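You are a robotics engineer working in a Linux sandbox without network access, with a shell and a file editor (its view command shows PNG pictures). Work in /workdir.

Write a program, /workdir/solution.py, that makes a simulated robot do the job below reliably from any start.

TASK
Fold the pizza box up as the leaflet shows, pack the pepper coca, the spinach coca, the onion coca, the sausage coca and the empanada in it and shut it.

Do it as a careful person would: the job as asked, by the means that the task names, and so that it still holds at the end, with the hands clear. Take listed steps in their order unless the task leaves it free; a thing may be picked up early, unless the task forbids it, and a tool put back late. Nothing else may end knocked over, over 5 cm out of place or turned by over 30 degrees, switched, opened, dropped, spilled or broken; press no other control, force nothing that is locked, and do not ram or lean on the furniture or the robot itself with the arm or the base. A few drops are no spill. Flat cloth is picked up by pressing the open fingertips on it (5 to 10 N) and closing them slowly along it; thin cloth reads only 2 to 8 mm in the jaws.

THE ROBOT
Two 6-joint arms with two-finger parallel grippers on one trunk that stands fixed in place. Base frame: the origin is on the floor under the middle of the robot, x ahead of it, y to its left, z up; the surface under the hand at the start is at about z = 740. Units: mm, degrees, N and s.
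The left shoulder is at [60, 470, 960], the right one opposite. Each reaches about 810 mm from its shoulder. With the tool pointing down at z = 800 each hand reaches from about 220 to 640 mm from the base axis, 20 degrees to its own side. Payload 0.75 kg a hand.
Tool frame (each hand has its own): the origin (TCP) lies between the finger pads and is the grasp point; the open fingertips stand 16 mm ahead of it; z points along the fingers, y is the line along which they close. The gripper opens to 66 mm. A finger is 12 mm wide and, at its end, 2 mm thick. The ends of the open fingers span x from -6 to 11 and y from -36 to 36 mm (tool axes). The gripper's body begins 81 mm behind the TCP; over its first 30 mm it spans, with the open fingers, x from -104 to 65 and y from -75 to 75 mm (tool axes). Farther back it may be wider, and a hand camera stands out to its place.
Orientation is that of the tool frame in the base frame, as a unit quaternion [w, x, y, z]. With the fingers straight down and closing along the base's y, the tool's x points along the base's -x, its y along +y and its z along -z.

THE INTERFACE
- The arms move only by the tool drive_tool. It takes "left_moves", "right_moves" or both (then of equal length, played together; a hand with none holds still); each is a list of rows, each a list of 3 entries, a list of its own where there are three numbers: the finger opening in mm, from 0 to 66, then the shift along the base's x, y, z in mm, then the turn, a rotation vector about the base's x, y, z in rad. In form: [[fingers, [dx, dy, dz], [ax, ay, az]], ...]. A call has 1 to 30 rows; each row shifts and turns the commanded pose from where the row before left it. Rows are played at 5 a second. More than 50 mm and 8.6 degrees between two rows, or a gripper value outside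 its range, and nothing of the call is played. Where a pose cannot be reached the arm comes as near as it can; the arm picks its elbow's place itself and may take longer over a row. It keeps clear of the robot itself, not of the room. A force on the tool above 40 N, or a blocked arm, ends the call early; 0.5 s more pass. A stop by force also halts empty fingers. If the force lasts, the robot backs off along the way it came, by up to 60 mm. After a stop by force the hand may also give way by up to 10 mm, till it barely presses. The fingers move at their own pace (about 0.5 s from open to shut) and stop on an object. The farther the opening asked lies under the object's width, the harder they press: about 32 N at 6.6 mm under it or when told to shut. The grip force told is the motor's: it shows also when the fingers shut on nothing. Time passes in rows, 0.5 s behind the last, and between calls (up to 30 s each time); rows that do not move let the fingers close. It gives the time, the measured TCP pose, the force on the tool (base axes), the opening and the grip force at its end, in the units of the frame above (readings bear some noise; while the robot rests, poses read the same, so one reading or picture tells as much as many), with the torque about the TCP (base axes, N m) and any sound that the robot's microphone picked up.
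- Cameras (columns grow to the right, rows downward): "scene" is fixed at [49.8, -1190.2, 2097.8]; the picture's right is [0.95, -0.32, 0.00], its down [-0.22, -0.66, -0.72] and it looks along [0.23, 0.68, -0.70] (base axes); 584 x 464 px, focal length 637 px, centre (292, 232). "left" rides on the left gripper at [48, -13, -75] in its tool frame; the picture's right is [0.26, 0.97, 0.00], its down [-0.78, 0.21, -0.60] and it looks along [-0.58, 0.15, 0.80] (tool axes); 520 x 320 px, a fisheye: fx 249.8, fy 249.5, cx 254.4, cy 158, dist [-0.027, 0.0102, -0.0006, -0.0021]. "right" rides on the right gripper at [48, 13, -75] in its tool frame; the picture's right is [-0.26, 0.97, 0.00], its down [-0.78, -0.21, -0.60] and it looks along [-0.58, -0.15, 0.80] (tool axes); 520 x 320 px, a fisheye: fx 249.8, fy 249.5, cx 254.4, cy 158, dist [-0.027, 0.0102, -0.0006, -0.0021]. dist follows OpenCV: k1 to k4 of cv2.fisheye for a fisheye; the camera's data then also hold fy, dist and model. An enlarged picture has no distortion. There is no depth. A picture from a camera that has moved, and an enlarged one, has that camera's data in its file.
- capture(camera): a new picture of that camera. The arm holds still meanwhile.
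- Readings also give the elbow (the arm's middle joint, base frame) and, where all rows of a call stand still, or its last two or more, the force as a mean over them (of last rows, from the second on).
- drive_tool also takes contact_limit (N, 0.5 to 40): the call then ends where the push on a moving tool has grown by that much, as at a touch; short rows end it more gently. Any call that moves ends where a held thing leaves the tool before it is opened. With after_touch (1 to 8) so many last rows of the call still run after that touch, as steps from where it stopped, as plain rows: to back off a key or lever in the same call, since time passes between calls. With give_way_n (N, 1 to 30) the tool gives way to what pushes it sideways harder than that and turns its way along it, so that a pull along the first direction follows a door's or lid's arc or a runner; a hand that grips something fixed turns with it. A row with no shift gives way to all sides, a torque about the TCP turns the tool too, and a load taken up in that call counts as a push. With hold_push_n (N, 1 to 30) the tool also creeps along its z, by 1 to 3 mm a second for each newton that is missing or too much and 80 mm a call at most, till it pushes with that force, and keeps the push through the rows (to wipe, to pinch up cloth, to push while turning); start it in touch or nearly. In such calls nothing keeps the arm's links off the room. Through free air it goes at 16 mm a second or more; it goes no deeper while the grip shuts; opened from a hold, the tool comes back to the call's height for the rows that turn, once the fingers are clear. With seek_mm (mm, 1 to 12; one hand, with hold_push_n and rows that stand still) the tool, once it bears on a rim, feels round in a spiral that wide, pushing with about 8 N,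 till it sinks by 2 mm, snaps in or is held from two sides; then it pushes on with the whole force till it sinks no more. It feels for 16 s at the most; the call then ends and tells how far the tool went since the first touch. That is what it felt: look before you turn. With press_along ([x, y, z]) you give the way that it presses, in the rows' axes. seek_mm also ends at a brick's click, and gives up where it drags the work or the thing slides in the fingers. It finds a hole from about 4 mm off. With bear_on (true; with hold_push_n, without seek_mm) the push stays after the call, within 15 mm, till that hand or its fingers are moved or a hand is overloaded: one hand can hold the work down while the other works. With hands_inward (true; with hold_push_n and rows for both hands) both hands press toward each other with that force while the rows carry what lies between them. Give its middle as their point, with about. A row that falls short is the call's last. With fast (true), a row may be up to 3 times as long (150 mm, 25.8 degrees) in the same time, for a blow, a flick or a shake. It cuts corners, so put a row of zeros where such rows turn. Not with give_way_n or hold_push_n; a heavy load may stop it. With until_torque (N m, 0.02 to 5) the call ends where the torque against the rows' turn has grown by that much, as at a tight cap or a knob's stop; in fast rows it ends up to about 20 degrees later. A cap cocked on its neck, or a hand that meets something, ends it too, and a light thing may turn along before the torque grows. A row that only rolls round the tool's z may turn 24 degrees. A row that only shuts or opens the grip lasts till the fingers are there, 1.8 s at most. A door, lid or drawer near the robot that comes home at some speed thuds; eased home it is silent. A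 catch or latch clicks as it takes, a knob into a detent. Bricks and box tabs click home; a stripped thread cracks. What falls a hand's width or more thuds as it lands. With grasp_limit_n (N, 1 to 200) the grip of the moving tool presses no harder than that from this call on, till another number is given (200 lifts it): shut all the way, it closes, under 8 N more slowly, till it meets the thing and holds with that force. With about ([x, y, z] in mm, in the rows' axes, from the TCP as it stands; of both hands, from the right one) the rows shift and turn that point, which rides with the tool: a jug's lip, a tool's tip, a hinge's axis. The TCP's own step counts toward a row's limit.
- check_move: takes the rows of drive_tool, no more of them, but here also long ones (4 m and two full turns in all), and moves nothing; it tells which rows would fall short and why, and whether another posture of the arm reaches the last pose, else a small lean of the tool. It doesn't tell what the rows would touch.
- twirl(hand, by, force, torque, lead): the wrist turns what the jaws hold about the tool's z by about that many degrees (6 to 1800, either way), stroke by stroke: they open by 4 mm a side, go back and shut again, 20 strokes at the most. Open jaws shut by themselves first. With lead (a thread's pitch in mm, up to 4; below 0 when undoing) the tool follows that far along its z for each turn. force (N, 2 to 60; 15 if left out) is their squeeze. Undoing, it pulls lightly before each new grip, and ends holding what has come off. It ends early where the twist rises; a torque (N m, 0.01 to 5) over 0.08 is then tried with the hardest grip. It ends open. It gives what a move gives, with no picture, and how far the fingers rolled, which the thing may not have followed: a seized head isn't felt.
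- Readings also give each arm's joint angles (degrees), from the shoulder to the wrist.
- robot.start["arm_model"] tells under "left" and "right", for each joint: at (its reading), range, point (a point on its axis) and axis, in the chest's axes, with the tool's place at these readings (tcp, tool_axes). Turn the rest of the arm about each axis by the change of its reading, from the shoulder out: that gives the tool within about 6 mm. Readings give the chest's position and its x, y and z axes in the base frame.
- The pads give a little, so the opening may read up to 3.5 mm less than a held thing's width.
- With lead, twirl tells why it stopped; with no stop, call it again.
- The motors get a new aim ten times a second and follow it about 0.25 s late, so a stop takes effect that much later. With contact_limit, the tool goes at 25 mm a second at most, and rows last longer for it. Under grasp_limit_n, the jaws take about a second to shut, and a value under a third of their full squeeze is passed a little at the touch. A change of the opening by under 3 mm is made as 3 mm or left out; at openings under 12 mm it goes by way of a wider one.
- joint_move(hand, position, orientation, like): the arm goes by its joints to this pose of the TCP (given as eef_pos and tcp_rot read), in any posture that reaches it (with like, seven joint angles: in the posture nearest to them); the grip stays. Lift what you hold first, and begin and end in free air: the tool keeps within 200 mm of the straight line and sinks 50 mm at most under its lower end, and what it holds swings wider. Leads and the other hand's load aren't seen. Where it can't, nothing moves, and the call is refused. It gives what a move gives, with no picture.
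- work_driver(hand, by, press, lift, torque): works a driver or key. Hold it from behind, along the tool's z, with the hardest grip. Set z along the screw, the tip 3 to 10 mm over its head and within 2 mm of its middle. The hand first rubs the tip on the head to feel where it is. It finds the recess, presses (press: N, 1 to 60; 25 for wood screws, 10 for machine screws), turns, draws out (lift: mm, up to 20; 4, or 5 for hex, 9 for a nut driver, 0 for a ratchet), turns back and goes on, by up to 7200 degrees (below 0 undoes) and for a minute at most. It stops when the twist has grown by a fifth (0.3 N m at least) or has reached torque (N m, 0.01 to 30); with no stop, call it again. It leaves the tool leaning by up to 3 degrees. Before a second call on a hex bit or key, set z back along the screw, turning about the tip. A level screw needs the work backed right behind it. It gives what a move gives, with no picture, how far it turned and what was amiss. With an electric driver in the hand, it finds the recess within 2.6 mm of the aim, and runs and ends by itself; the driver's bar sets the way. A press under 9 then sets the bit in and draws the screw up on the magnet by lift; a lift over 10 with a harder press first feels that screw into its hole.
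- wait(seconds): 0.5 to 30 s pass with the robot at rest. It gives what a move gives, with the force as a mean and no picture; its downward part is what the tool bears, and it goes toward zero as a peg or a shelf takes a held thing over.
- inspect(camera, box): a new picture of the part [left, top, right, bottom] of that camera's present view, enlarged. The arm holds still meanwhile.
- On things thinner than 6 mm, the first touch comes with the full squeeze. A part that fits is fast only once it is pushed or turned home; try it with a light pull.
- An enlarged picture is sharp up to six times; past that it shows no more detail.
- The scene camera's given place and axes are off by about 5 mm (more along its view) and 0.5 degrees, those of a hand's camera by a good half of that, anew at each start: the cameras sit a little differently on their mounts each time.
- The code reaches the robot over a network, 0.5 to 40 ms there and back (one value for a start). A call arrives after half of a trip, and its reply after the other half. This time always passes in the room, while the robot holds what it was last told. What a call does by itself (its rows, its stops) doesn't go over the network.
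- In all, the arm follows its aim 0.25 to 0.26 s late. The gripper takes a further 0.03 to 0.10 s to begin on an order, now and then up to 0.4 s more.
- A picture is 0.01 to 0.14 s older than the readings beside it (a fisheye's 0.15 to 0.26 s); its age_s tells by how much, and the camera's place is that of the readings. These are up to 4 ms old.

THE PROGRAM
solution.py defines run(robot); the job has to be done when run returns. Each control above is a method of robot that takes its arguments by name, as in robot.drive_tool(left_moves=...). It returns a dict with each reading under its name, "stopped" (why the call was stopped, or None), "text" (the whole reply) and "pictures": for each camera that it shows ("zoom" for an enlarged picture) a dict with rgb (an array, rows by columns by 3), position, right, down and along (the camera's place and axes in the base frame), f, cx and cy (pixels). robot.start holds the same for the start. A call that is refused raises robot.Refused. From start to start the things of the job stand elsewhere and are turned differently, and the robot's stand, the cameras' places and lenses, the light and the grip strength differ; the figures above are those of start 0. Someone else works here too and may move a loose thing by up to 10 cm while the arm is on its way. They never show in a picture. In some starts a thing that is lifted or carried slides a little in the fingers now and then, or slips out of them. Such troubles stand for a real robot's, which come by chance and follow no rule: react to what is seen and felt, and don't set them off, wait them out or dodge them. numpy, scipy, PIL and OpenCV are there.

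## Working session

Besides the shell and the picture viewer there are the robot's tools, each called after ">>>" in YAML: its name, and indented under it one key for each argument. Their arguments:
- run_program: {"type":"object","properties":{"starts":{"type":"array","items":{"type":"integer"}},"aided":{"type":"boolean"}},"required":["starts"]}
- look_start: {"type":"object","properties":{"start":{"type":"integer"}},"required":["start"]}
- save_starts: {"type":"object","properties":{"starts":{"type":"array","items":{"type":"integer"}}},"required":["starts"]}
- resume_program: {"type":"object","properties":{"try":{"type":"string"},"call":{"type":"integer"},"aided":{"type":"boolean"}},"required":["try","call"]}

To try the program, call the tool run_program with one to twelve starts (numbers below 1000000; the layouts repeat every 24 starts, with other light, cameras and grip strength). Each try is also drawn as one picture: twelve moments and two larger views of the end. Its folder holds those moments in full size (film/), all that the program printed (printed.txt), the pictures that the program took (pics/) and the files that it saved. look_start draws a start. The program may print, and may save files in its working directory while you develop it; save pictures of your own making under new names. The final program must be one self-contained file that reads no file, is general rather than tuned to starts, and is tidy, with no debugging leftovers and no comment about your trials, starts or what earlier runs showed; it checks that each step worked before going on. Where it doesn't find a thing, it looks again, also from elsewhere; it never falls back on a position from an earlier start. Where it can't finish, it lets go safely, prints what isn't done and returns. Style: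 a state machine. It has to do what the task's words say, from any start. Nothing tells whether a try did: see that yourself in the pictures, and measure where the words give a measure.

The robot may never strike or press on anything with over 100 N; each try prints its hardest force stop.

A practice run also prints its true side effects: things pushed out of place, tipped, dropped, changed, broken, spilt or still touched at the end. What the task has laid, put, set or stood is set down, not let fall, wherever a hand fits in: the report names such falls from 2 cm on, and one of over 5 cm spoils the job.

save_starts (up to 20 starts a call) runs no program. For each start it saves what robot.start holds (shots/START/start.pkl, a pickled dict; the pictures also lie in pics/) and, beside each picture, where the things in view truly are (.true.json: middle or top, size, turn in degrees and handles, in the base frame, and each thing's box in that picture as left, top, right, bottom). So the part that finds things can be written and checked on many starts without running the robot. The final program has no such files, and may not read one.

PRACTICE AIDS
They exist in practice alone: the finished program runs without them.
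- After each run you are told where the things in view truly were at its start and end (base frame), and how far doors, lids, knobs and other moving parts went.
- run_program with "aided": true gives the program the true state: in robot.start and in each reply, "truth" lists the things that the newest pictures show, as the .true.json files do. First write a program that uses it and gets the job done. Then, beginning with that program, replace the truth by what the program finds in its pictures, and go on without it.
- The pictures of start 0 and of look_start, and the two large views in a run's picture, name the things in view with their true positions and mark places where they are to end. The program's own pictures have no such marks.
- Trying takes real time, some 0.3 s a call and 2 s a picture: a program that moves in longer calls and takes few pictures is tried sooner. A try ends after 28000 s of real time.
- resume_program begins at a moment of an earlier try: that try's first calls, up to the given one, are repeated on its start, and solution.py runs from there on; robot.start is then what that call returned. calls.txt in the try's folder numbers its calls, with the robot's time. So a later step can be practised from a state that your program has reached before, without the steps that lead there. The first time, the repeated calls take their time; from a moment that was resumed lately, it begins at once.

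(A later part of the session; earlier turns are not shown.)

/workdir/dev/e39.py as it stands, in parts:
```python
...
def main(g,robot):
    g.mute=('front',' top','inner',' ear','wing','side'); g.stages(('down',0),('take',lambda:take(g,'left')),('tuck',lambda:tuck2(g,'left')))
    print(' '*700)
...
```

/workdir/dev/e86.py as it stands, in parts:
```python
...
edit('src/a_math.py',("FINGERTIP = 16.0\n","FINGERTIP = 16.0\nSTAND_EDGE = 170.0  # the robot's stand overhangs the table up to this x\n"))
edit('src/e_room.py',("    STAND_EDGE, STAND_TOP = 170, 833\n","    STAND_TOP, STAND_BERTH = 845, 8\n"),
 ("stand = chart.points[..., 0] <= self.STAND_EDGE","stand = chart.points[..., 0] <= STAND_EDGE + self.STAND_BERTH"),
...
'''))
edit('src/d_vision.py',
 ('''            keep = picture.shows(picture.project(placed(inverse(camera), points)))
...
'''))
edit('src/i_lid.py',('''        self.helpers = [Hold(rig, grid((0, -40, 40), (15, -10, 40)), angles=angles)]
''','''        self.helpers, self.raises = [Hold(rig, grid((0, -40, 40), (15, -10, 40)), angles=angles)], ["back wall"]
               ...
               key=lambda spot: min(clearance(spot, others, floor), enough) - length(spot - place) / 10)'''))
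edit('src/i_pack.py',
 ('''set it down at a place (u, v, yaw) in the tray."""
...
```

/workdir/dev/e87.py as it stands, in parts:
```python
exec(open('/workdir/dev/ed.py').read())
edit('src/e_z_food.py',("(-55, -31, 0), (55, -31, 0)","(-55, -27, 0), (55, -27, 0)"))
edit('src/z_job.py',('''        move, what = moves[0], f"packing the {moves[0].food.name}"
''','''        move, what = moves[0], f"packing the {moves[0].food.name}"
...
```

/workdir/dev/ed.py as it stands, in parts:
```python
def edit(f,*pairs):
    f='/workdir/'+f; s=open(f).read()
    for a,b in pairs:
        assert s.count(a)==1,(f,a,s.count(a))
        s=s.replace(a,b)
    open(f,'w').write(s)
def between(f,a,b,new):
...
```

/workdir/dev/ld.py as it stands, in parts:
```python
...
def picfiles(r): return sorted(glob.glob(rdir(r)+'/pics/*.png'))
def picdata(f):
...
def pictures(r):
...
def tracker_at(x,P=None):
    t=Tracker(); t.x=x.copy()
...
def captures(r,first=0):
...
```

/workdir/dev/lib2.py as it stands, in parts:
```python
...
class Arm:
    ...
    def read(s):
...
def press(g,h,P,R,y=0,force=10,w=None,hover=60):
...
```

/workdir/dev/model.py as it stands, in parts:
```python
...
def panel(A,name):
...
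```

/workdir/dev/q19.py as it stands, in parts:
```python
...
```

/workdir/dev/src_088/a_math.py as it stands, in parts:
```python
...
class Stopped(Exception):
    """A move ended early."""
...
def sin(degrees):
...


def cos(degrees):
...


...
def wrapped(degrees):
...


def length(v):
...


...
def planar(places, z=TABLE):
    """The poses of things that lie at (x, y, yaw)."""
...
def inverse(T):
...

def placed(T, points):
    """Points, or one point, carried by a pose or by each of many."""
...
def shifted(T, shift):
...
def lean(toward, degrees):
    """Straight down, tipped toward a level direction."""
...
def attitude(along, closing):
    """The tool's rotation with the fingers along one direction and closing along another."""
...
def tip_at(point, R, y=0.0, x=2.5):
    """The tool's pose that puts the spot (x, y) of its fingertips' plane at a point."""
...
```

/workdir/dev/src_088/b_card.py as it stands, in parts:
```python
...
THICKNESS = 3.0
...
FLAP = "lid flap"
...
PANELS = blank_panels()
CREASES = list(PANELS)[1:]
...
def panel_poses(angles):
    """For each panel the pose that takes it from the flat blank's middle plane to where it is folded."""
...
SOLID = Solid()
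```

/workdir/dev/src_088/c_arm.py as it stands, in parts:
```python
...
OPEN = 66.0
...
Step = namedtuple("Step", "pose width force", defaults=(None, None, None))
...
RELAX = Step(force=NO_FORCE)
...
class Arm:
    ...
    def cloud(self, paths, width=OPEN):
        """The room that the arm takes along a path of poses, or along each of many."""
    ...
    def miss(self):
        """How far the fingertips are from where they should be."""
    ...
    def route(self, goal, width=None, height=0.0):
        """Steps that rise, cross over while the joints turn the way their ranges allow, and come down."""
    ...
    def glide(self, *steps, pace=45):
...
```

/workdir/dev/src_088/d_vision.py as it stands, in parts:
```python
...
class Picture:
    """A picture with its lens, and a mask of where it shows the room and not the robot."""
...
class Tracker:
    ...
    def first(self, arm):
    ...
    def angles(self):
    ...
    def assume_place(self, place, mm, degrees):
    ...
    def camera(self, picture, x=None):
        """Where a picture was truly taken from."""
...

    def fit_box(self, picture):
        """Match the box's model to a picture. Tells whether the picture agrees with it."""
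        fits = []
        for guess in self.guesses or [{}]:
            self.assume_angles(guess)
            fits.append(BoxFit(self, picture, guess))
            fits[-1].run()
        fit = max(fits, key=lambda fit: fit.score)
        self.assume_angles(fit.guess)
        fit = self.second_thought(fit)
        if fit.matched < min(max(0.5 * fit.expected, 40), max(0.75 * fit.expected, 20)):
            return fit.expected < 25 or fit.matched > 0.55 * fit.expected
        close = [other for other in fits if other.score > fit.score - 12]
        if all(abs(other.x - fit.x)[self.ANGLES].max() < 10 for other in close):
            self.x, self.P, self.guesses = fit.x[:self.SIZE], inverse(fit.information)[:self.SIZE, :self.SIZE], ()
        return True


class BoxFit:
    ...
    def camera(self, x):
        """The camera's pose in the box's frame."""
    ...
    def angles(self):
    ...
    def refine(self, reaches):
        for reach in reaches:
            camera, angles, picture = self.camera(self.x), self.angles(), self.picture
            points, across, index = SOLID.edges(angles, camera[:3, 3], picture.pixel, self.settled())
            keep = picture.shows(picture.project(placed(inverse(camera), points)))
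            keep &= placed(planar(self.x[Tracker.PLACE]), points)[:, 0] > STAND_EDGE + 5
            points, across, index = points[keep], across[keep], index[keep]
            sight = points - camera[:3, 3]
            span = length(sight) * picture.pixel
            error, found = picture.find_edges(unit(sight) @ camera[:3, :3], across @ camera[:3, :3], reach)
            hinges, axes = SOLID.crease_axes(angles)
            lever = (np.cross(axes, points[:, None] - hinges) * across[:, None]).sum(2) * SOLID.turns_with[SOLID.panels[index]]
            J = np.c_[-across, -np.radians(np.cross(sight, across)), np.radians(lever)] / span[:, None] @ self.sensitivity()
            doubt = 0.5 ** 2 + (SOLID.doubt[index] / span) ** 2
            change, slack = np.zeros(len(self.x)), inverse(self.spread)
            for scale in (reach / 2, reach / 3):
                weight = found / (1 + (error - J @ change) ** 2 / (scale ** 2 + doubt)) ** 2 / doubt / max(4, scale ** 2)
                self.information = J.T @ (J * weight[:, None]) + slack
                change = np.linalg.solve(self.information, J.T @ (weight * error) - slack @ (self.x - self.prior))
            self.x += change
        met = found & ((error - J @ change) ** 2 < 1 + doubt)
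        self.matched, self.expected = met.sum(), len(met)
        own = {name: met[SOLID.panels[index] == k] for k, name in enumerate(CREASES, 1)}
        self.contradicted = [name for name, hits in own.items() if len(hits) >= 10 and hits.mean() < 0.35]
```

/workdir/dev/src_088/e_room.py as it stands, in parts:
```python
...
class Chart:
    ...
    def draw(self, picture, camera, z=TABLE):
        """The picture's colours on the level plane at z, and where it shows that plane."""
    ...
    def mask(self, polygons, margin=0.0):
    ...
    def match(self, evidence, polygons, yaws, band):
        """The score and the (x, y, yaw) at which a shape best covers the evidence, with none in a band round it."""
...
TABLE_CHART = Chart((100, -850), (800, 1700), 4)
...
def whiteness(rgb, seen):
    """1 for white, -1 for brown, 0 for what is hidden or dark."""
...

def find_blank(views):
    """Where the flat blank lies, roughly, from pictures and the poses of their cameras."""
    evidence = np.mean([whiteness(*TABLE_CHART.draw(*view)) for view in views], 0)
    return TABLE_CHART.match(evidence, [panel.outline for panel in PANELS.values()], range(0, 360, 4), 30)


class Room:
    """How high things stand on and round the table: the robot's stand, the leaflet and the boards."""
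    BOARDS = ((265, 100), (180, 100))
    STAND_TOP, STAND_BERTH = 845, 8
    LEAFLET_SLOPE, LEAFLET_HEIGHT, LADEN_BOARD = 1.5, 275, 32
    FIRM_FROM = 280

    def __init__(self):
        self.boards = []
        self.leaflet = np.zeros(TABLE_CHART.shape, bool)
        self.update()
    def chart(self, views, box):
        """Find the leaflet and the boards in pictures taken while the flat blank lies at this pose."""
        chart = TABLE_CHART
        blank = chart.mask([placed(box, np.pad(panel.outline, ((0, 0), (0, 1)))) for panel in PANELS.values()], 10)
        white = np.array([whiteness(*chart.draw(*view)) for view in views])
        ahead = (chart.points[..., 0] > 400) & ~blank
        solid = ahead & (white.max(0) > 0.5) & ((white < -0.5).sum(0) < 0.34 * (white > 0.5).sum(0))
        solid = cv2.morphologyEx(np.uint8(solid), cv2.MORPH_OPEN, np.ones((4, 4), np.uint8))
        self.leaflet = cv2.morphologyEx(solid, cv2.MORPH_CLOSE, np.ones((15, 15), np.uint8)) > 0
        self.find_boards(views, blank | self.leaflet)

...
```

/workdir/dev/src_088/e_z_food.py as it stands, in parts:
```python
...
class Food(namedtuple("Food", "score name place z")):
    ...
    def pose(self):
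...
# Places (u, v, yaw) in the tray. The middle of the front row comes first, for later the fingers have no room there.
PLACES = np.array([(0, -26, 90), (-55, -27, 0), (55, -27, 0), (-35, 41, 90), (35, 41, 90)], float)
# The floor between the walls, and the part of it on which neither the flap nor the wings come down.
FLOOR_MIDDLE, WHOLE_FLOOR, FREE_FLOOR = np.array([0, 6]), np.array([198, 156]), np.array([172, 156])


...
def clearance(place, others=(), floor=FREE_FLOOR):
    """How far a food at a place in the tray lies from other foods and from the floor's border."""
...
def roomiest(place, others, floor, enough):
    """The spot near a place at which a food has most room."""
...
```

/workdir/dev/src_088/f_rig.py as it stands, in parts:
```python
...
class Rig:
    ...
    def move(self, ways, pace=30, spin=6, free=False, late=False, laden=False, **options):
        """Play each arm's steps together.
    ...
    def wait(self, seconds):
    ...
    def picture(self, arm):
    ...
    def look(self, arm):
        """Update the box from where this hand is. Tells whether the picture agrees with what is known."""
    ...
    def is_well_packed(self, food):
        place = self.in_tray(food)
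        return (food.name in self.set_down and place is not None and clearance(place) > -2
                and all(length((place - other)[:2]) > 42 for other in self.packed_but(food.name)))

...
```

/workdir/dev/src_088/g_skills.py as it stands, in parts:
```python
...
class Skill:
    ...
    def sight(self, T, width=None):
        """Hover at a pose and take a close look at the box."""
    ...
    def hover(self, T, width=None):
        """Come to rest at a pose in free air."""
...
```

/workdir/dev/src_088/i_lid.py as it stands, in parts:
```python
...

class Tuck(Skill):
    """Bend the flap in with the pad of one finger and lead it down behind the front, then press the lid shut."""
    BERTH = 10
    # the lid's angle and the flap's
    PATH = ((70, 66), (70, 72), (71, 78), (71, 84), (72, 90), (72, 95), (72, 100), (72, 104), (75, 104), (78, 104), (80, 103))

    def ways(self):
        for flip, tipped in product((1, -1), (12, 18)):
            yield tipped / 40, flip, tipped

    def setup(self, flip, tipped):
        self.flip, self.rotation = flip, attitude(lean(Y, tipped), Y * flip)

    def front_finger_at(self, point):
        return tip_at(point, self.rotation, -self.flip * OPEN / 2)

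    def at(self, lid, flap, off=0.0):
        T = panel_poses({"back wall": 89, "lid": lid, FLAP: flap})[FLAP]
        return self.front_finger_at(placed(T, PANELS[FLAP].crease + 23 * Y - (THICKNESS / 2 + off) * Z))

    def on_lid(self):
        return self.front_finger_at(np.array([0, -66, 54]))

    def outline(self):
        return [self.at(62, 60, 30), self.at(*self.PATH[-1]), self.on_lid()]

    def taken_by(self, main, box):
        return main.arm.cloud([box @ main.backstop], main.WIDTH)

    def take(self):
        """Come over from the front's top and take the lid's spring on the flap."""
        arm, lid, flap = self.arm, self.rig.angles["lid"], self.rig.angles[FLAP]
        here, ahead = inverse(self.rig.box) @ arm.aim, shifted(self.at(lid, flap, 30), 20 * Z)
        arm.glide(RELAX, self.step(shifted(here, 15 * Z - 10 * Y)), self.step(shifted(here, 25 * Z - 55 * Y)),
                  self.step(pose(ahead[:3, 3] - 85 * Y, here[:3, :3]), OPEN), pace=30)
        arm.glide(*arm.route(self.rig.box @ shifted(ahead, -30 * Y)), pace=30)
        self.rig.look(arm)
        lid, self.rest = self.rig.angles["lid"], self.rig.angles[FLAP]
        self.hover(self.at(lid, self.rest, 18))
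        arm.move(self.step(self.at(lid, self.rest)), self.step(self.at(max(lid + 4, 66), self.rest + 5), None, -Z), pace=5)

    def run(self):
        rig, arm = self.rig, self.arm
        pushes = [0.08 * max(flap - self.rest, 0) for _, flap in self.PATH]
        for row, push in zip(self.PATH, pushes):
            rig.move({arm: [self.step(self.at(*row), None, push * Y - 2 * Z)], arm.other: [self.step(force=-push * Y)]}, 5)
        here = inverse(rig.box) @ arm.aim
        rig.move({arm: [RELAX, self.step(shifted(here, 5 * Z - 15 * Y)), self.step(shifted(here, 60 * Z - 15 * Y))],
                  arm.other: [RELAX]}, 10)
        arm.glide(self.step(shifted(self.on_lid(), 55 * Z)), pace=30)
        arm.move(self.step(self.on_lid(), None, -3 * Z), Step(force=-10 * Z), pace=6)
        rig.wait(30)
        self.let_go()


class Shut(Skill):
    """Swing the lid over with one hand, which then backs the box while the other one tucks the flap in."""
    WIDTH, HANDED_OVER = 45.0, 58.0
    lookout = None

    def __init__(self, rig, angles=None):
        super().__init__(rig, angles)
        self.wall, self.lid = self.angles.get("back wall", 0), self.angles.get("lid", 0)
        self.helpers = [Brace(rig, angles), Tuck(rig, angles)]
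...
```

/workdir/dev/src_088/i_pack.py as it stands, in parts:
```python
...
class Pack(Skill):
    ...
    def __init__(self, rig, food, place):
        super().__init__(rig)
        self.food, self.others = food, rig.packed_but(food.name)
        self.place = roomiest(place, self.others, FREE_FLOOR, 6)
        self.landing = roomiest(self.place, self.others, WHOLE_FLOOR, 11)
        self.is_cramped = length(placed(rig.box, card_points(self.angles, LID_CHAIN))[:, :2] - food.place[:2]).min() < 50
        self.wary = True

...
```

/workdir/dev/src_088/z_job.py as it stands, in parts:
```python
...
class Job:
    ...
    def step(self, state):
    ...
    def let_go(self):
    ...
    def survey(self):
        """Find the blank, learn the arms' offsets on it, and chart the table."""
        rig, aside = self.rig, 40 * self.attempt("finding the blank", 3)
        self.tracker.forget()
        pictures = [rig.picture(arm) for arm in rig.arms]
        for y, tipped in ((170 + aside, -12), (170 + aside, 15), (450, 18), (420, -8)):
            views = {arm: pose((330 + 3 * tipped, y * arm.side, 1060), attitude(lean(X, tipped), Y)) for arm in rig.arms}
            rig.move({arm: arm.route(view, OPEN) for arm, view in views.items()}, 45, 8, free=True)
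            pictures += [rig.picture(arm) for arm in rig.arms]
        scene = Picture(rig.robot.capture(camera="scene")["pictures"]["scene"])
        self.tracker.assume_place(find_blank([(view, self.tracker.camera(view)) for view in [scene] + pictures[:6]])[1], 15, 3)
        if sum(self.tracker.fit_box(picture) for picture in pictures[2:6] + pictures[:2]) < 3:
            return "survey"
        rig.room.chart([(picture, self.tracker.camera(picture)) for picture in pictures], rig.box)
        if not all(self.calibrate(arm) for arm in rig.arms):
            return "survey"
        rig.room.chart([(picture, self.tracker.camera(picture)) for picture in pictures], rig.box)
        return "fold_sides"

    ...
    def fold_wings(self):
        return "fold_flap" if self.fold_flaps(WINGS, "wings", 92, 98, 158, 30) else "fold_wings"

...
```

```bash
cd /workdir && grep -n "shut\|STOP\|EXC" runs/088_start25/say.txt | tail -22; python3 dev/tr.py 088_start25 663 720 BW,L,LF | cut -c1-200
```

```text
23:275 STOP roll:2036  row 30 (left): the held thing lef
24:276 STOP roll:2036  row 3 (left): the held thing left
53:649 check_tray>shut 380 23 174  err[ 0 -5 -1]
54:651 shut>shut 380 23 174  err[ 0 -5 -1]
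55:663 shut>shut 401 97 172  err[ 2 -4  0]
56:695 STOP   row 9 (left):  at 46 N (the readi
57:699 recover>shut 412 90 170 BW=60~12(48) L=55~14(42) LF=62~10(68) RBE=90 LBE=90 err[ 2 -4 -1]
58:703 shut>shut 411 90 170 BW=49(48) L=40 LF=68 err[ 1 -4 -1]
59:735 STOP   row 10 (left):  at 46 N (the read
60:739 recover>shut 419 82 169 BW=60~12(48) L=55~14(42) LF=62~10(68) err[ 0 -4 -1]
61:749 shut>shut 419 81 169 BW=48 L=43 LF=73~5(68) err[ 0 -5 -1]
62:781 STOP   row 9 (left):  at 47 N (the readi
63:785 recover>shut 426 73 168 BW=60~12(48) L=55~14(44) LF=62~10(68) LW=100(97) err[ 0 -5 -1]
64:791 shut>shut 426 72 168 BW=51(48) L=41~2(44) LF=62~10(68) err[ 0 -6 -1]
65:823 STOP   row 10 (left):  at 40 N (the read
66:827 recover>shut 435 66 167 BW=60~12(48) L=55~14(44) LF=62~10(68) LW=99(96) err[-1 -4 -1]
67:830 shut>shut 436 65 167 BW=48 L=43(44) LF=62~10(68) LW=99(96) err[ 0 -5 -1]
68:862 STOP   row 11 (left):  at 46 N (the read
69:866 recover>shut 448 59 165 BW=60~12(49) L=55~14(45) LF=62~10(70) LW=99(96) err[ 0 -5 -1]
70:869 shut>shut 448 58 165 BW=49 L=45 LF=62~10(70) LW=99(96) err[ 0 -6 -1]
71:911 shut>shut 451 62 165 BW=53(51) L=50 LF=74~2 LW=97(96) err[ 0 -6 -1]
72:911 STUCK shutting the lid did not work in 6 tries
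666 hover:1528 t1616 box 399 101 172 |l [1 -85 66] miss[0 0 0] ff[0 0 0] F[0 -1 3] w45 G0
667 take:2134 t1618 box 399 101 172 |l [1 -89 56] miss[-1 4 2] ff[0 0 -8] F[2 -1 16] w45 G0
669 hover:1528 t1625 box 399 101 172 L=-1 LF=61 |r [-1 306 38] miss[0 0 0] ff[0 0 0] F[3 3 4] w45 G0
670 hover:1530 t1626 box 399 101 172 L=-1 LF=61 |r [-2 301 40] miss[0 0 0] ff[0 0 0] F[-5 -3 -5] w45 G0
671 t1632 box 399 101 172 BW=91 L=58 LF=61
672 t1633 box 399 101 172 BW=91 L=63 LF=61 |r [0 17 93] miss[0 -3 9] ff[0 -2 -1] F[2 7 4] w45 G0
673 take:2171 t1636 box 400 101 172 BW=91 L=64 LF=61
674 take:2173 t1640 box 400 101 172 BW=91 L=64 LF=61
676 hover:1528 t1641 box 400 101 172 BW=91 L=64 LF=61
677 hover:1530 t1642 box 400 101 172 BW=91 L=64 LF=61
678 take:2177 t1644 box 400 101 172 BW=91 L=67 LF=61 |l [1 -54 113] miss[-1 1 -1] ff[0 0 -1] F[-1 0 3] w66 G0
679 t1647 box 400 101 172 BW=91 L=67 LF=61 |r [1 125 33] miss[0 0 0] ff[0 0 0] F[3 4 2] w45 G0
680 hover:1528 t1648 box 400 101 172 BW=91 L=67 LF=61 |r [1 104 38] miss[0 0 0] ff[0 0 0] F[3 5 4] w45 G0
681 t1649 box 400 101 172 BW=91 L=67 LF=61 |r [0 97 37] miss[0 0 1] ff[0 0 0] F[2 6 3] w45 G0
682 t1650 box 400 102 172 BW=91 L=69 LF=65 |l [0 -56 106] miss[0 2 0] ff[0 0 -2] F[-1 0 4] w66 G0 |r [-2 96 38] miss[2 1 0] ff[0 0 0] F[-1 4 2] w45 G0
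683 t1651 box 400 102 172 BW=91 L=69 LF=70 |l [0 -55 104] miss[0 3 1] ff[0 1 -2] F[4 -3 2] w66 G0 |r [-3 96 38] miss[3 1 1] ff[0 -1 0] F[1 4 3] w45 G0
684 t1651 box 400 102 172 BW=91 L=69 LF=78 |l [0 -53 101] miss[0 1 -1] ff[0 1 -2] F[-1 -1 3] w66 G0 |r [-3 96 37] miss[3 1 1] ff[0 -1 0] F[0 4 2] w45 G0
685 t1652 box 400 102 172 BW=90 L=70 LF=87 |l [1 -50 97] miss[-1 0 1] ff[0 2 -2] F[5 -6 2] w66 G0 |r [-2 96 37] miss[2 1 1] ff[0 -2 0] F[1 5 3] w45 G0
686 t1653 box 400 102 172 BW=91 L=71 LF=94 |l [1 -48 94] miss[-1 0 1] ff[0 2 -2] F[4 -7 2] w66 G0 |r [-2 96 37] miss[2 1 1] ff[0 -2 0] F[0 6 2] w45 G0
687 t1654 box 399 103 172 BW=90 L=71 LF=101 |l [1 -46 93] miss[-1 0 1] ff[0 3 -2] F[4 -7 3] w66 G0 |r [-2 96 37] miss[2 1 1] ff[0 -3 0] F[2 7 3] w45 G0
688 t1654 box 399 103 172 BW=90 L=71 LF=108 |l [2 -44 92] miss[-2 0 1] ff[0 3 -2] F[4 -6 3] w66 G0 |r [-3 96 37] miss[3 2 1] ff[0 -3 0] F[1 7 3] w45 G0
689 t1655 box 399 103 172 BW=90 L=71 LF=114 |l [2 -41 93] miss[-2 -1 0] ff[0 4 -2] F[3 -7 2] w66 G0 |r [-3 95 38] miss[3 2 0] ff[0 -4 0] F[0 7 2] w45 G0
690 t1656 box 399 103 172 BW=91 L=71 LF=118 |l [3 -39 85] miss[-3 -5 -1] ff[0 4 -2] F[-1 -4 4] w66 G0 |r [-3 95 38] miss[3 2 0] ff[0 -4 0] F[1 7 2] w45 G0
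691 t1657 box 399 104 172 BW=91 L=72 LF=117 |l [4 -39 78] miss[-4 -6 -2] ff[0 4 -2] F[-2 -3 3] w66 G1 |r [-2 95 37] miss[2 3 1] ff[0 -4 0] F[0 6 3] w45 G0
692 t1658 box 399 104 172 BW=91 L=73 LF=120 |l [4 -38 73] miss[-4 -8 -4] ff[0 3 -2] F[-1 -3 6] w66 G0 |r [-2 95 37] miss[2 3 1] ff[0 -3 0] F[2 8 2] w45 G0
693 t1660 box 401 109 172 BW=84 L=62 LF=68 |r [0 95 36] miss[0 2 2] ff[0 0 0] F[1 3 1] w45 G0
694 t1661 box 406 104 171 BW=83 L=62 LF=71
695 t1663 box 411 96 170 /15 BW=86 L=76 LF=72
696 let_go:2467 t1664 box 412 96 170 /12 BW=85 L=74 LF=72 |r [-18 110 27] miss[-2 2 0] ff[0 0 0] F[2 2 1] w45 G0
697 let_go:2468 t1666 box 410 94 171 BW=77 L=57 LF=68 |r [-17 152 66] miss[0 0 0] ff[0 0 0] F[-3 -5 -6] w45 G0
706 hover:1528 t1681 box 410 94 171 BW=48 L=42 |l [0 -86 64] miss[0 0 0] ff[0 0 0] F[-1 0 2] w45 G0
707 hover:1530 t1682 box 410 94 171 BW=48 L=42 |l [1 -85 65] miss[0 0 0] ff[0 0 0] F[-2 0 -4] w45 G0
708 take:2134 t1683 box 410 94 171 BW=48 L=42 |l [2 -89 56] miss[-2 3 2] ff[0 0 -8] F[0 1 15] w45 G0
710 hover:1528 t1688 box 410 94 171 L=42 LF=68
711 hover:1530 t1689 box 410 94 171 L=42 LF=68
712 t1693 box 411 94 171 L=64 LF=67 |r [2 17 100] miss[-2 -2 3] ff[0 -2 -1] F[2 7 4] w45 G0
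713 take:2171 t1695 box 411 94 171 BW=88 L=64 LF=67
714 take:2173 t1699 box 411 94 171 BW=88 L=64 LF=67
716 hover:1528 t1701 box 411 94 171 BW=88 L=64 LF=67
717 hover:1530 t1702 box 411 94 171 BW=88 L=64 LF=67
718 take:2177 t1704 box 411 94 171 BW=87 L=67 LF=67 |l [0 -51 118] miss[0 1 -4] ff[0 0 -1] F[0 0 3] w66 G0
719 t1706 box 411 94 171 BW=87 L=67 LF=67 |r [1 124 40] miss[0 0 0] ff[0 0 0] F[2 5 4] w45 G0
720 hover:1528 t1707 box 411 94 171 BW=87 L=67 LF=67 |r [0 104 36] miss[0 0 0] ff[0 0 0] F[3 5 3] w45 G0
```

```bash
cd /workdir && for s in 30 34 42 50 60 62 67; do echo "== $s"; n=$(grep "check_tray>shut" runs/088_start$s/say.txt | tail -1 | cut -d' ' -f1); python3 dev/tr.py 088_start$s $n 2000 BW,L,LF | grep "run\|take" | tail -16 | cut -c1-150 | sed -n '1p;8,16p'; done
```

```text
== 30
684 take:2134 t1782 box 357 41 -179 L=-1 |l [2 -85 60] miss[-2 0 -2] ff[0 0 -8] F[-2 2 15] w45 G0
== 34
638 take:2134 t1625 box 340 62 180 LF=65 |l [0 -84 60] miss[0 -1 -2] ff[0 0 -8] F[4 -1 18] w45 G0
== 42
645 take:1654 t1565 box 329 64 179 BW=20 |l [-102 42 35] miss[2 -2 -5] ff[0 0 0] F[-1 0 3] w32 G0
== 50
746 take:1654 t1815 box 385 15 172 BW=20 |l [101 40 32] miss[1 0 -2] ff[0 0 0] F[-1 0 3] w31 G0
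== 60
650 take:2134 t1511 box 403 44 -179 |l [0 -84 59] miss[0 -1 -1] ff[0 0 -8] F[0 1 14] w46 G0
== 62
685 take:2134 t1671 box 329 -22 -8 L=-1 LF=57 |r [-2 -85 59] miss[2 0 -2] ff[0 0 -8] F[-1 -1 10] w45 G0
== 67
693 take:2134 t1820 box 395 21 -180 L=-1 |l [0 -84 60] miss[0 -1 -2] ff[0 0 -8] F[0 2 14] w46 G0
```

```bash
cd /workdir && for s in 30 34 60 62; do echo "== $s"; n=$(grep "check_tray>shut" runs/088_start$s/say.txt | tail -1 | cut -d' ' -f1); python3 dev/tr.py 088_start$s $n 2000 BW,L,LF | tail -22 | cut -d'|' -f1,2 | cut -c1-130 | sed -n '1,19p' | cut -d' ' -f1,7-; done; python3 -c "
exec(open('dev/ld.py').read())
for lid,flap in ((58,60),(64,61),(70,66),(72,104),(75,104),(78,104),(80,103),(82,100),(85,95),(90,90),(93,86)):
    P=panel_poses({'back wall':89,'lid':lid,FLAP:flap})
    c=PANELS[FLAP].crease
    print(lid,flap,'crease',placed(P['lid'],c),'tip',placed(P[FLAP],c+42*Y),'pad',placed(P[FLAP],c+23*Y-1.5*Z))
"
```

```text
== 30
693 -179 L=62 BW=91 LF=56
694 -179 L=66 BW=91 LF=56 |l [0 -54 118] miss[0 1 0] ff[0 0 -1] F[-1 0 4] w66 G0
695 L=66 BW=91 LF=56 |r [-1 125 35] miss[0 0 0] ff[0 0 0] F[3 2 3] w44 G0
696 -179 L=66 BW=91 LF=56 |r [-1 103 37] miss[0 0 0] ff[0 0 0] F[4 3 3] w44 G0
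697 L=66 BW=91 LF=56 |r [1 97 37] miss[-1 0 1] ff[0 0 0] F[4 3 3] w44 G0
698 L=69 BW=91 LF=64 |l [0 -55 105] miss[0 1 1] ff[0 1 -2] F[-1 0 3] w66 G0 
699 L=70 BW=91 LF=72 |l [1 -54 101] miss[-1 2 3] ff[0 1 -2] F[2 -6 1] w66 G0 
700 L=70 BW=91 LF=79 |l [1 -52 97] miss[-1 1 3] ff[0 2 -2] F[2 -6 2] w66 G0 
701 L=70 BW=91 LF=87 |l [1 -50 96] miss[-1 0 2] ff[0 2 -2] F[3 -8 2] w66 G0 
702 L=71 BW=91 LF=92 |l [1 -49 94] miss[-1 1 1] ff[0 3 -2] F[2 -8 2] w66 G0 
703 L=71 BW=91 LF=100 |l [1 -46 93] miss[-1 0 1] ff[0 3 -2] F[0 -7 2] w66 G0 
704 L=71 BW=91 LF=105 |l [1 -45 93] miss[-1 1 1] ff[0 4 -2] F[3 -10 2] w66 G0 
705 L=71 BW=91 LF=111 |l [1 -42 92] miss[-1 0 1] ff[0 4 -2] F[2 -11 2] w66 G0 
706 L=74 BW=91 LF=117 |l [1 -42 85] miss[-1 -2 0] ff[0 4 -2] F[-1 -4 4] w66 G0 
707 L=76 BW=91 LF=116 |l [3 -43 76] miss[-3 -2 -1] ff[0 4 -2] F[0 -3 4] w66 G0 
708 L=78 BW=91 LF=114 |l [3 -44 70] miss[-3 -2 0] ff[0 4 -2] F[-2 -3 2] w66 G0 
709 L=79 BW=89 LF=94 |r [-1 96 35] miss[1 1 3] ff[0 0 0] F[1 0 0] w44 G0
710 L=79 BW=88 LF=94
711 L=94 BW=88 LF=86 |l [3 -40 55] miss[-3 6 6] ff[0 0 -10] F[1 0 9] w66 G0
== 34
646 180 BW=91 L=62 LF=65
647 180 BW=91 L=65 LF=65 |l [-2 -50 118] miss[2 0 -1] ff[0 0 -1] F[-1 0 4] w66 G0
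648 BW=91 L=66 LF=65 |r [1 123 35] miss[0 0 0] ff[0 0 0] F[2 2 3] w47 G0
649 180 BW=91 L=66 LF=65 |r [-1 104 38] miss[0 0 0] ff[0 0 0] F[3 3 2] w47 G0
650 BW=91 L=66 LF=65 |r [-1 99 37] miss[1 -1 1] ff[0 0 0] F[4 3 2] w47 G0
651 BW=91 L=69 LF=66 |l [-1 -54 106] miss[1 0 1] ff[0 0 -2] F[0 2 3] w66 G0 
652 BW=91 L=70 LF=68 |l [-1 -54 103] miss[1 2 1] ff[0 1 -2] F[3 -5 2] w66 G0 
653 BW=91 L=70 LF=74 |l [-1 -54 99] miss[1 2 1] ff[0 1 -2] F[2 -5 3] w66 G0 
654 BW=91 L=70 LF=83 |l [0 -51 97] miss[0 1 1] ff[0 2 -2] F[2 -7 2] w66 G0 
655 BW=91 L=71 LF=96 |l [0 -46 94] miss[0 -1 0] ff[0 2 -2] F[2 -6 2] w66 G0 
656 BW=91 L=71 LF=98 |l [0 -46 93] miss[0 0 1] ff[0 3 -2] F[3 -7 2] w66 G0 
657 BW=91 L=71 LF=102 |l [0 -44 93] miss[0 1 1] ff[0 3 -2] F[2 -7 2] w66 G0 
658 BW=91 L=71 LF=108 |l [0 -43 92] miss[0 0 1] ff[0 3 -2] F[3 -9 1] w66 G0 
659 BW=91 L=74 LF=114 |l [0 -42 85] miss[0 -2 -1] ff[0 3 -2] F[-1 -3 4] w66 G0 
660 BW=91 L=77 LF=114 |l [1 -43 76] miss[-1 -2 -1] ff[0 3 -2] F[-1 -3 3] w66 G0 
661 BW=91 L=79 LF=113 |l [0 -44 69] miss[0 -2 0] ff[0 3 -2] F[-2 -4 3] w66 G0 
662 BW=89 L=81 LF=95 |r [-1 97 37] miss[1 0 1] ff[0 0 0] F[1 2 2] w47 G0
663 BW=89 L=81 LF=95
664 BW=89 L=93 LF=87 |l [2 -39 55] miss[-2 5 6] ff[0 0 -10] F[-1 1 5] w66 G0
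== 60
660 -179 BW=91 LF=68 L=64
661 -179 BW=91 LF=68 L=68 |l [0 -49 112] miss[0 -1 -1] ff[0 0 -1] F[-1 1 3] w66 G0
662 BW=91 LF=68 L=68 |r [-2 126 32] miss[0 0 0] ff[0 0 0] F[3 3 2] w45 G0
663 -179 BW=91 LF=68 L=68 |r [1 103 38] miss[0 0 0] ff[0 0 0] F[3 3 3] w45 G0
664 BW=91 LF=68 L=68 |r [0 98 38] miss[0 -1 -1] ff[0 0 0] F[4 3 2] w45 G0
665 BW=91 LF=68 L=70 |l [1 -52 105] miss[-1 -2 2] ff[0 0 -2] F[0 0 2] w66 G0 
666 BW=90 LF=72 L=71 |l [0 -51 102] miss[0 -2 2] ff[0 0 -2] F[3 -4 1] w66 G1 
667 BW=90 LF=82 L=72 |l [-1 -48 100] miss[1 -3 0] ff[0 1 -2] F[1 -2 2] w66 G1 
668 BW=91 LF=85 L=72 |l [-1 -48 98] miss[1 -1 1] ff[0 1 -2] F[3 -6 2] w66 G1 
669 BW=91 LF=95 L=72 |l [-1 -46 96] miss[1 -2 -1] ff[0 2 -2] F[2 -6 2] w66 G1 
670 BW=91 LF=98 L=72 |l [0 -46 95] miss[0 0 -1] ff[0 2 -2] F[3 -9 2] w66 G1 
671 BW=91 LF=101 L=72 |l [-1 -45 94] miss[1 1 -1] ff[0 3 -2] F[4 -9 2] w66 G0 
672 BW=90 LF=109 L=73 |l [-1 -43 93] miss[1 0 0] ff[0 3 -2] F[4 -10 2] w66 G0 
673 BW=90 LF=116 L=76 |l [0 -42 86] miss[0 -2 -2] ff[0 3 -2] F[-2 -5 4] w66 G1 
674 BW=90 LF=114 L=79 |l [0 -44 77] miss[0 -1 -2] ff[0 3 -2] F[-2 -5 4] w66 G1 
675 BW=90 LF=112 L=81 |l [0 -45 71] miss[0 -1 -1] ff[0 3 -2] F[-3 -5 3] w66 G1 
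676 BW=90 LF=95 L=82 |r [-3 97 38] miss[3 0 0] ff[0 0 0] F[0 1 2] w45 G0
677 BW=90 LF=95 L=82
678 BW=90 LF=88 L=92 |l [2 -36 55] miss[-2 2 6] ff[0 0 -10] F[2 -1 10] w65 G0
== 62
695 -8 L=67 LF=57 BW=91 |r [1 -52 117] miss[-1 -1 1] ff[0 0 -1] F[0 1 2] w66 G0
696 L=67 LF=57 BW=91 |l [-2 124 34] miss[0 0 0] ff[0 0 0] F[-4 2 3] w44 G0
697 -8 L=67 LF=57 BW=91 |l [0 103 35] miss[0 0 0] ff[0 0 0] F[-4 2 3] w44 G0
698 -8 L=67 LF=57 BW=91 |l [1 102 39] miss[0 0 0] ff[0 0 0] F[1 0 -4] w44 G0
699 L=67 LF=57 BW=91 |l [0 98 38] miss[0 -1 0] ff[0 0 0] F[-4 2 3] w44 G0
700 L=70 LF=63 BW=90 |l [0 97 38] miss[0 0 0] ff[0 -1 0] F[-4 2 3] w44 G0 
701 L=71 LF=68 BW=90 |l [0 97 38] miss[0 0 0] ff[0 -1 0] F[-5 6 3] w44 G0 
702 L=72 LF=78 BW=90 |l [0 97 38] miss[0 0 0] ff[0 -2 0] F[-2 4 1] w44 G0 
703 L=72 LF=86 BW=90 |l [1 97 38] miss[-1 0 0] ff[0 -2 0] F[-2 6 1] w44 G0 
704 L=72 LF=91 BW=91 |l [2 97 39] miss[-2 0 -1] ff[0 -3 0] F[-2 6 3] w44 G0 
705 L=72 LF=99 BW=91 |l [2 97 38] miss[-2 0 -1] ff[0 -3 0] F[-4 7 3] w44 G0 
706 L=72 LF=105 BW=91 |l [2 97 38] miss[-2 0 -1] ff[0 -4 0] F[-2 8 3] w44 G0 
707 L=72 LF=108 BW=91 |l [2 97 38] miss[-2 0 0] ff[0 -4 0] F[-5 8 3] w44 G0 
708 L=75 LF=114 BW=91 |l [2 97 38] miss[-2 0 -1] ff[0 -4 0] F[-5 9 3] w44 G0 
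709 L=78 LF=113 BW=90 |l [2 97 38] miss[-2 0 -1] ff[0 -4 0] F[-4 9 1] w44 G0 
710 L=81 LF=111 BW=90 |l [3 97 38] miss[-3 0 0] ff[0 -4 0] F[-3 8 2] w44 G0 
711 L=84 LF=92 BW=87 |l [4 99 37] miss[-4 -2 1] ff[0 0 0] F[1 2 1] w44 G0
712 L=84 LF=92 BW=87
713 L=94 LF=86 BW=88 |r [-3 -39 54] miss[3 6 7] ff[0 0 -10] F[1 3 8] w66 G0
58 60 crease [  0.  -52.6 146.9] tip [  0.  -90.  127.8] pad [  0.  -73.8 137.8]
64 61 crease [  0.  -61.7 131.2] tip [  0.  -96.5 107.7] pad [  0.  -81.6 119.6]
70 66 crease [  0.  -69.  114.7] tip [  0.  -98.7  85. ] pad [  0.  -86.3  99.5]
72 104 crease [  0.  -71.1 109. ] tip [  0.  -74.7  67.1] pad [  0.  -74.6  86.2]
75 104 crease [  0.  -73.8 100.3] tip [  0.  -75.3  58.4] pad [  0.  -76.1  77.4]
78 104 crease [  0.  -76.1  91.6] tip [  0.  -75.3  49.6] pad [  0.  -77.2  68.6]
80 103 crease [  0.  -77.3  85.7] tip [  0.  -75.9  43.7] pad [  0.  -78.   62.6]
82 100 crease [  0.  -78.4  79.7] tip [  0.  -77.6  37.7] pad [  0.  -79.5  56.7]
85 95 crease [  0.  -79.6  70.8] tip [  0.  -80.3  28.8] pad [  0.  -81.5  47.8]
90 90 crease [  0.  -80.5  55.7] tip [  0.  -81.2  13.7] pad [  0.  -82.4  32.7]
93 86 crease [  0.  -80.4  46.7] tip [  0.  -81.9   4.7] pad [  0.  -82.7  23.7]
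```

```bash
cd /workdir && grep -h "fold_wings>" runs/08[678]*/say.txt | grep -o "[LR]W=[0-9]*\(~[0-9]*\)\?\(([0-9]*)\)\?" | awk -F= '{split($2,a,/[~(]/); if (a[1]>60) print $2}' | sort -n | uniq -c | tr '\n' ';'; echo; python3 dev/q19.py $(ls runs | grep "^088") | cut -c1-200; cat dev/q21.py
```

```text
      1 73;      1 76;      2 93(97);      1 94;      1 95;      1 96;      8 97;      1 97(101);      6 98;     10 99;      9 100;      8 101;      1 101(99);      3 102;      1 102(100);      3 103;      2 103(101);      3 104;      1 106(104);
8 25 pe -0,-29(-1,-1) sp -59,-29(-1,-1) on 54,-27(-1,-0) sa 35,47(-1,+1) em -31,42(-0,-3) W 98 100
8 30 pe -6,-27(+0,-1) sp 51,-29(+0,-1) on -58,-28(+1,-1) sa -34,38(-1,+1) em 35,39(+2,-4) W 101 101
8 34 pe 1,-27(-3,-1) sp -58,-29(-0,+1) on 53,-29(-1,-1) sa 37,39(-1,+1) em -34,39(+1,-2) W 99 99
8 42 pe -0,-30(-1,-0) sp 56,-27(-2,-0) on -53,-26(-0,-1) sa -35,36(-2,-0) em 37,45(+0,-2) W 100 104
8 50 pe 2,-30(-2,-0) sp 56,-25(-2,-2) on -55,-28(-0,-1) sa -35,35(+2,-1) em 35,42(+2,-4) W 99 100
8 51 pe 2,-28(-3,+0) sp 55,-28(+0,-1) on -55,-28(-2,-1) sa -35,37(-0,+1) em 35,41(+1,-4) W 99 99
8 55 pe -0,-27(-3,+1) sp -52,-28(-0,-3) on 55,-27(-2,+1) sa 36,40(-1,-1) em -34,40(+2,-1) W 104 99
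8 60 pe 2,-30(-1,+0) sp -58,-29(+1,+2) on 58,-29(+0,+0) sa -34,46(+2,+1) em 37,42(+4,-1) W 99 100
8 62 pe 2,-27(+1,+1) sp 36,38(+1,-1) on -35,36(+2,+2) sa 55,-27(+2,+1) em -56,-29(+2,+1) W 100 102
8 67 pe 2,-29(-0,-1) sp -58,-31(+2,-0) on 59,-28(+1,-1) sa 34,37(+0,+1) em -37,42(+2,-1) W 101 99
8 71 pe 0,-28(-2,+0) sp -60,-29(+0,+2) on 55,-30(+1,+0) sa 37,44(-2,+1) em -34,38(+3,-3) W 101 101
"evidence for the blank at the survey"
exec(open('/workdir/dev/ld.py').read())
ims=[]
for r in sys.argv[1:]:
    r=r.split('/')[-1]; C=list(islice(captures(r),10)); views=[(p,p.pose) for l,p,cam,rig in C[:6]]
    f=[f for f in picfiles(r) if 'scene' in f][1]; s=Picture(picdata(f)); views=[(s,s.pose)]+views
    ev=np.mean([whiteness(*TABLE_CHART.draw(*v)) for v in views],0); sc,pl=find_blank(views); b=C[0][0]['truth'][0]; print(r,round(sc,2),pl,b[:3])
    im=cv2.cvtColor(np.uint8((ev+1)*127),cv2.COLOR_GRAY2BGR)
    for place,col in((pl,(0,0,255)),(b[:3],(0,255,0))):
        for P in PANELS.values(): cv2.polylines(im,[np.int32(np.c_[TABLE_CHART.index(placed(planar(place),np.pad(P.outline,((0,0),(0,1)))))][:,::-1])],True,col)
    ims.append(im[::-1,::-1])
mont(ims,3)
```

```bash
cd /workdir && cat > /tmp/e1.py <<'EOF'
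exec(open('/workdir/dev/ed.py').read())
between('src/e_room.py','def find_blank(views):','class Room:','''def find_blank(views):
    """Where the flat blank may lie, roughly, from pictures and the poses of their cameras; the likeliest place first."""
    evidence = np.mean([whiteness(*TABLE_CHART.draw(*view)) for view in views], 0)
    outlines = [panel.outline for panel in PANELS.values()]
    for _ in range(3):
        place = TABLE_CHART.match(evidence, outlines, range(0, 360, 4), 30)[1]
        yield place
        yield TABLE_CHART.match(evidence, outlines, place[2] + np.arange(160, 201, 4), 30)[1]
        evidence[blank_mask(planar(place))] = 0


def blank_mask(box, margin=0.0):
    return TABLE_CHART.mask([placed(box, np.pad(panel.outline, ((0, 0), (0, 1)))) for panel in PANELS.values()], margin)


''')
edit('src/e_room.py',('''        chart = TABLE_CHART
        blank = chart.mask([placed(box, np.pad(panel.outline, ((0, 0), (0, 1)))) for panel in PANELS.values()], 10)
''','''        chart, blank = TABLE_CHART, blank_mask(box, 10)
'''))
edit('src/d_vision.py',
('''    def fit_box(self, picture):
        """Match the box's model to a picture. Tells whether the picture agrees with it."""
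''','''    def fit_blank(self, places, pictures):
        """Settle on the first of these places that several pictures bear out. Tells whether there is one."""
        x, P = self.x, self.P
        for place in places:
            self.x, self.P = x.copy(), P.copy()
            self.assume_place(place, 15, 3)
            if sum(self.fit_box(picture, strict=True) for picture in pictures) >= 3:
                return True
        return False

    def fit_box(self, picture, strict=False):
        """Match the box's model to a picture. Tells whether the picture agrees with it, or if strict, bears it out."""
'''),
('''            return fit.expected < 25 or fit.matched > 0.55 * fit.expected
''','''            return not strict and (fit.expected < 25 or fit.matched > 0.55 * fit.expected)
'''),
('''        self.matched, self.expected = met.sum(), len(met)
        own = {name: met[SOLID.panels[index] == k] for k, name in enumerate(CREASES, 1)}
''','''        before_table = length(camera[:2, 3] - sight[:, :2] * camera[2, 3] / np.minimum(sight[:, 2:], -1e-3)) < 650
        due = met | before_table
        self.matched, self.expected = met.sum(), due.sum()
        own = {name: met[due & (SOLID.panels[index] == k)] for k, name in enumerate(CREASES, 1)}
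'''))
edit('src/z_job.py',
('''        self.tracker.assume_place(find_blank([(view, self.tracker.camera(view)) for view in [scene] + pictures[:6]])[1], 15, 3)
        if sum(self.tracker.fit_box(picture) for picture in pictures[2:6] + pictures[:2]) < 3:
''','''        places = find_blank([(view, self.tracker.camera(view)) for view in [scene] + pictures[:6]])
        if not self.tracker.fit_blank(places, pictures[2:6] + pictures[:2]):
'''),
('WINGS, "wings", 92, 98, 158, 30','WINGS, "wings", 93, 97, 154, 30'))
edit('src/e_z_food.py',
('(-55, -27, 0), (55, -27, 0)','(-52, -27, 0), (52, -27, 0)'),
('''# The floor between the walls, and the part of it on which neither the flap nor the wings come down.
FLOOR_MIDDLE, WHOLE_FLOOR, FREE_FLOOR = np.array([0, 6]), np.array([198, 156]), np.array([172, 156])
''','''# The floor between the walls, the part of it on which neither the flap nor the wings come down, and the part aimed at.
FLOOR_MIDDLE = np.array([0, 6])
WHOLE_FLOOR, FREE_FLOOR, SNUG_FLOOR = np.array([(198, 156), (172, 156), (162, 154)])
'''))
edit('src/i_pack.py',('roomiest(place, self.others, FREE_FLOOR, 6)','roomiest(place, self.others, SNUG_FLOOR, 6)'))
edit('src/f_rig.py',('clearance(place) > -2','clearance(place) > -1'))
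between('src/i_lid.py','class Tuck(Skill):','class Shut(Skill):','''class Tuck(Skill):
    """Bend the flap in with the front finger and lead it down behind the front with the rear one on the lid. Then press."""
    BERTH = 10
    # the lid's angle and the flap's
    PATH = ((70, 66), (70, 72), (71, 78), (71, 84), (72, 90), (72, 95), (72, 100), (72, 104), (75, 104), (78, 103), (81, 100), (84, 96))

    def ways(self):
        for flip, tipped in product((1, -1), (12, 18)):
            yield tipped / 40, flip, tipped

    def setup(self, flip, tipped):
        self.flip, self.tipped, self.rotation = flip, tipped, attitude(lean(Y, tipped), Y * flip)
        self.width = 24.6 / sin(tipped + 19)

    def front_finger_at(self, point):
        return tip_at(point, self.rotation, -self.flip * self.width / 2)

    def at(self, lid, flap, off=0.0):
        T = panel_poses({"back wall": 89, "lid": lid, FLAP: flap})[FLAP]
        below_crease = min(self.width * sin(self.tipped + 91 - lid) / cos(91 - lid) - THICKNESS / 2, 23)
        return self.front_finger_at(placed(T, PANELS[FLAP].crease + below_crease * Y - (THICKNESS / 2 + off) * Z))

    def on_lid(self, lid):
        return self.front_finger_at(placed(panel_poses({"back wall": 89, "lid": lid})["lid"], PANELS[FLAP].crease - 15 * Y))

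    def outline(self):
        return [self.at(62, 60, 30), self.at(*self.PATH[-1]), self.on_lid(91)]

    def taken_by(self, main, box):
        return main.arm.cloud([box @ main.backstop], main.WIDTH)

    def take(self):
        """Come over from the front's top and take the lid's spring on the flap."""
        arm, lid, flap = self.arm, self.rig.angles["lid"], self.rig.angles[FLAP]
        here, ahead = inverse(self.rig.box) @ arm.aim, shifted(self.at(lid, flap, 30), 20 * Z + 9 * Y)
        arm.glide(RELAX, self.step(shifted(here, 15 * Z - 10 * Y)), self.step(shifted(here, 25 * Z - 55 * Y)),
                  self.step(pose(ahead[:3, 3] - 85 * Y, here[:3, :3]), OPEN), pace=30)
        arm.glide(*arm.route(self.rig.box @ shifted(ahead, -30 * Y)), pace=30)
        self.rig.look(arm)
        lid, self.rest = self.rig.angles["lid"], self.rig.angles[FLAP]
        self.hover(self.at(lid, self.rest, 18), self.width)
        arm.move(self.step(self.at(lid, self.rest)), self.step(self.at(max(lid + 4, 66), self.rest + 5), None, -Z), pace=5)

    def run(self):
        rig, arm = self.rig, self.arm
        pushes = [0.08 * max(flap - self.rest, 0) for _, flap in self.PATH]
        for row, push in zip(self.PATH, pushes):
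            rig.move({arm: [self.step(self.at(*row), None, push * Y - 2 * Z)], arm.other: [self.step(force=-push * Y)]}, 5)
            self.check_lid()
        here = inverse(rig.box) @ arm.aim
        rig.move({arm: [RELAX, self.step(shifted(here, 5 * Z - 12 * Y)), self.step(shifted(here, 55 * Z - 12 * Y))],
                  arm.other: [RELAX]}, 10)
        arm.glide(self.step(self.on_lid(72)), pace=30)
        for lid in (77, 81, 84, 87, 89, 91):
            arm.move(self.step(self.on_lid(lid), None, -3 * Z), pace=6)
            self.check_lid()
        arm.move(Step(force=-10 * Z))
        rig.wait(30)
        self.let_go()

    def check_lid(self):
        if self.arm.miss()[2] < -8:
            raise Stopped("the lid is caught")


''')
EOF
python3 /tmp/e1.py && cat > dev/q22.py <<'EOF'
"survey offline: candidates and strict fits"
exec(open('/workdir/dev/ld.py').read())
for r in sys.argv[1:]:
    r=r.split('/')[-1]; P=pictures(r)[:6]; C=list(islice(captures(r),10)); views=[(p,p.pose) for l,p,cam,rig in C[:6]]
    f=[f for f in picfiles(r) if 'scene' in f][1]; s=Picture(picdata(f)); views=[(s,s.pose)]+views
    k=P[0][0]; b=C[0][0]['truth'][0]; out=[]
    for i,place in enumerate(find_blank(views)):
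        t=tracker_at(k['x0'],k['P0']); t.assume_place(place,15,3); ok=[int(t.fit_box(p,True)) for _,p in P]
        out.append(f"{wrapped(place-b[:3]).round().astype(int)}:{''.join(map(str,ok))}")
        if i>=1 and (abs(wrapped(t.place-b[:3])).max()<8 or sum(map(lambda o:o[-6:].count('1'),out))>=5): break
    print(r,' '.join(out).replace('  ',' '),flush=True)
EOF
(python3 dev/q22.py $(ls runs | grep "^088") > /tmp/a.txt &  python3 dev/q22.py $(ls runs | grep "^08[67]" | sort -t t -k3 -u | head -14) > /tmp/b.txt; wait); cat /tmp/a.txt /tmp/b.txt
```

```text
Still running in the background as job /tmp/bash_jobs.1000/47d561541786 (pid 11509).
```

```bash
cat /tmp/a.txt /tmp/b.txt; top -bn1 | head -12
```

```text
088_start25 [4 3 5]:111111 [ -36 -145 -179]:000000
088_start30 [ 8 -1 4]:111111 [ -12 -101 -156]:010000
088_start34 [ 0 7 -4]:111111 [ -32 -145 176]:000000
088_start42 [ 8 -13  3]:111111 [ -36 -157 -177]:000000
088_start50 [6 4 0]:111111 [  2 -152 -180]:000000
088_start51 [13 -6 0]:111111 [  1 -154 -180]:000000
088_start55 [ 0 -11  3]:111110 [ -64 -151 -177]:000010
088_start56 [ 50 -61 -152]:000000 [90 91 24]:000000 [30 7 4]:111111
088_start60 [15 1 2]:111111 [ 63 -147 178]:001000
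088_start62 [-16  1  0]:111111 [ -52 149 -180]:000000
088_start67 [-2 -1 0]:111111 [ -34 -153 -180]:000000
087_start24 [-6 4 1]:111111 [ -10 -152 177]:000000
087_start25 [4 3 5]:111111 [ -36 -145 -179]:000000
086_start26 [6 0 0]:111111 [  6 -152 -180]:000000
086_start27 [ 9 -6 0]:111111 [  1 -158 -180]:000000
087_start28 [ 6 0 -1]:111111 [ -10 -148 179]:000000
087_start29 [ 5 10 1]:111111 [  5 -142 -179]:000000
086_start31 [ 0 -7 3]:111110 [ -56 -155 -177]:000000
086_start32 [22 -1 4]:111111 [ 54 -33 -156]:000000
087_start33 [-5 7 3]:111111 [ -53 -145 -173]:000000
087_start35 [-4 4 0]:111111 [ 44 -140 -180]:000000
086_start36 [15 5 2]:111111 [ 63 -143 174]:000000
086_start37 [ 1 -7 0]:111111 [ -47 -155 -180]:000010
top - 02:31:12 up 15:55,  0 users,  load average: 3.37, 2.77, 1.54
Tasks: 85 total, 3 running, 82 sleep, 0 d-sleep, 0 stopped, 0 zombie
%Cpu(s):100.0 us,  0.0 sy,  0.0 ni,  0.0 id,  0.0 wa,  0.0 hi,  0.0 si,  0.0 st 
MiB Mem :   3984.7 total,   2281.7 free,   1048.2 used,    901.6 buff/cache     
MiB Swap:      0.0 total,      0.0 free,      0.0 used.   2936.5 avail Mem 

  PID USER      PR  NI    VIRT    RES    SHR S  %CPU  %MEM     TIME+ COMMAND
11524 agent     20   0  778624 398972  52416 R 129.1   9.8   9:21.49 python3.13
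11515 agent     20   0  774024 394384  52224 R  69.5   9.7   9:22.00 python3.13
    1 root      10 -10   69628  15996  10128 S   0.0   0.4   3:35.59 process_a+
    2 root      20   0       0      0      0 S   0.0   0.0   0:00.02 kthreadd
    3 root      20   0       0      0      0 S   0.0   0.0   0:00.00 pool_work+
```

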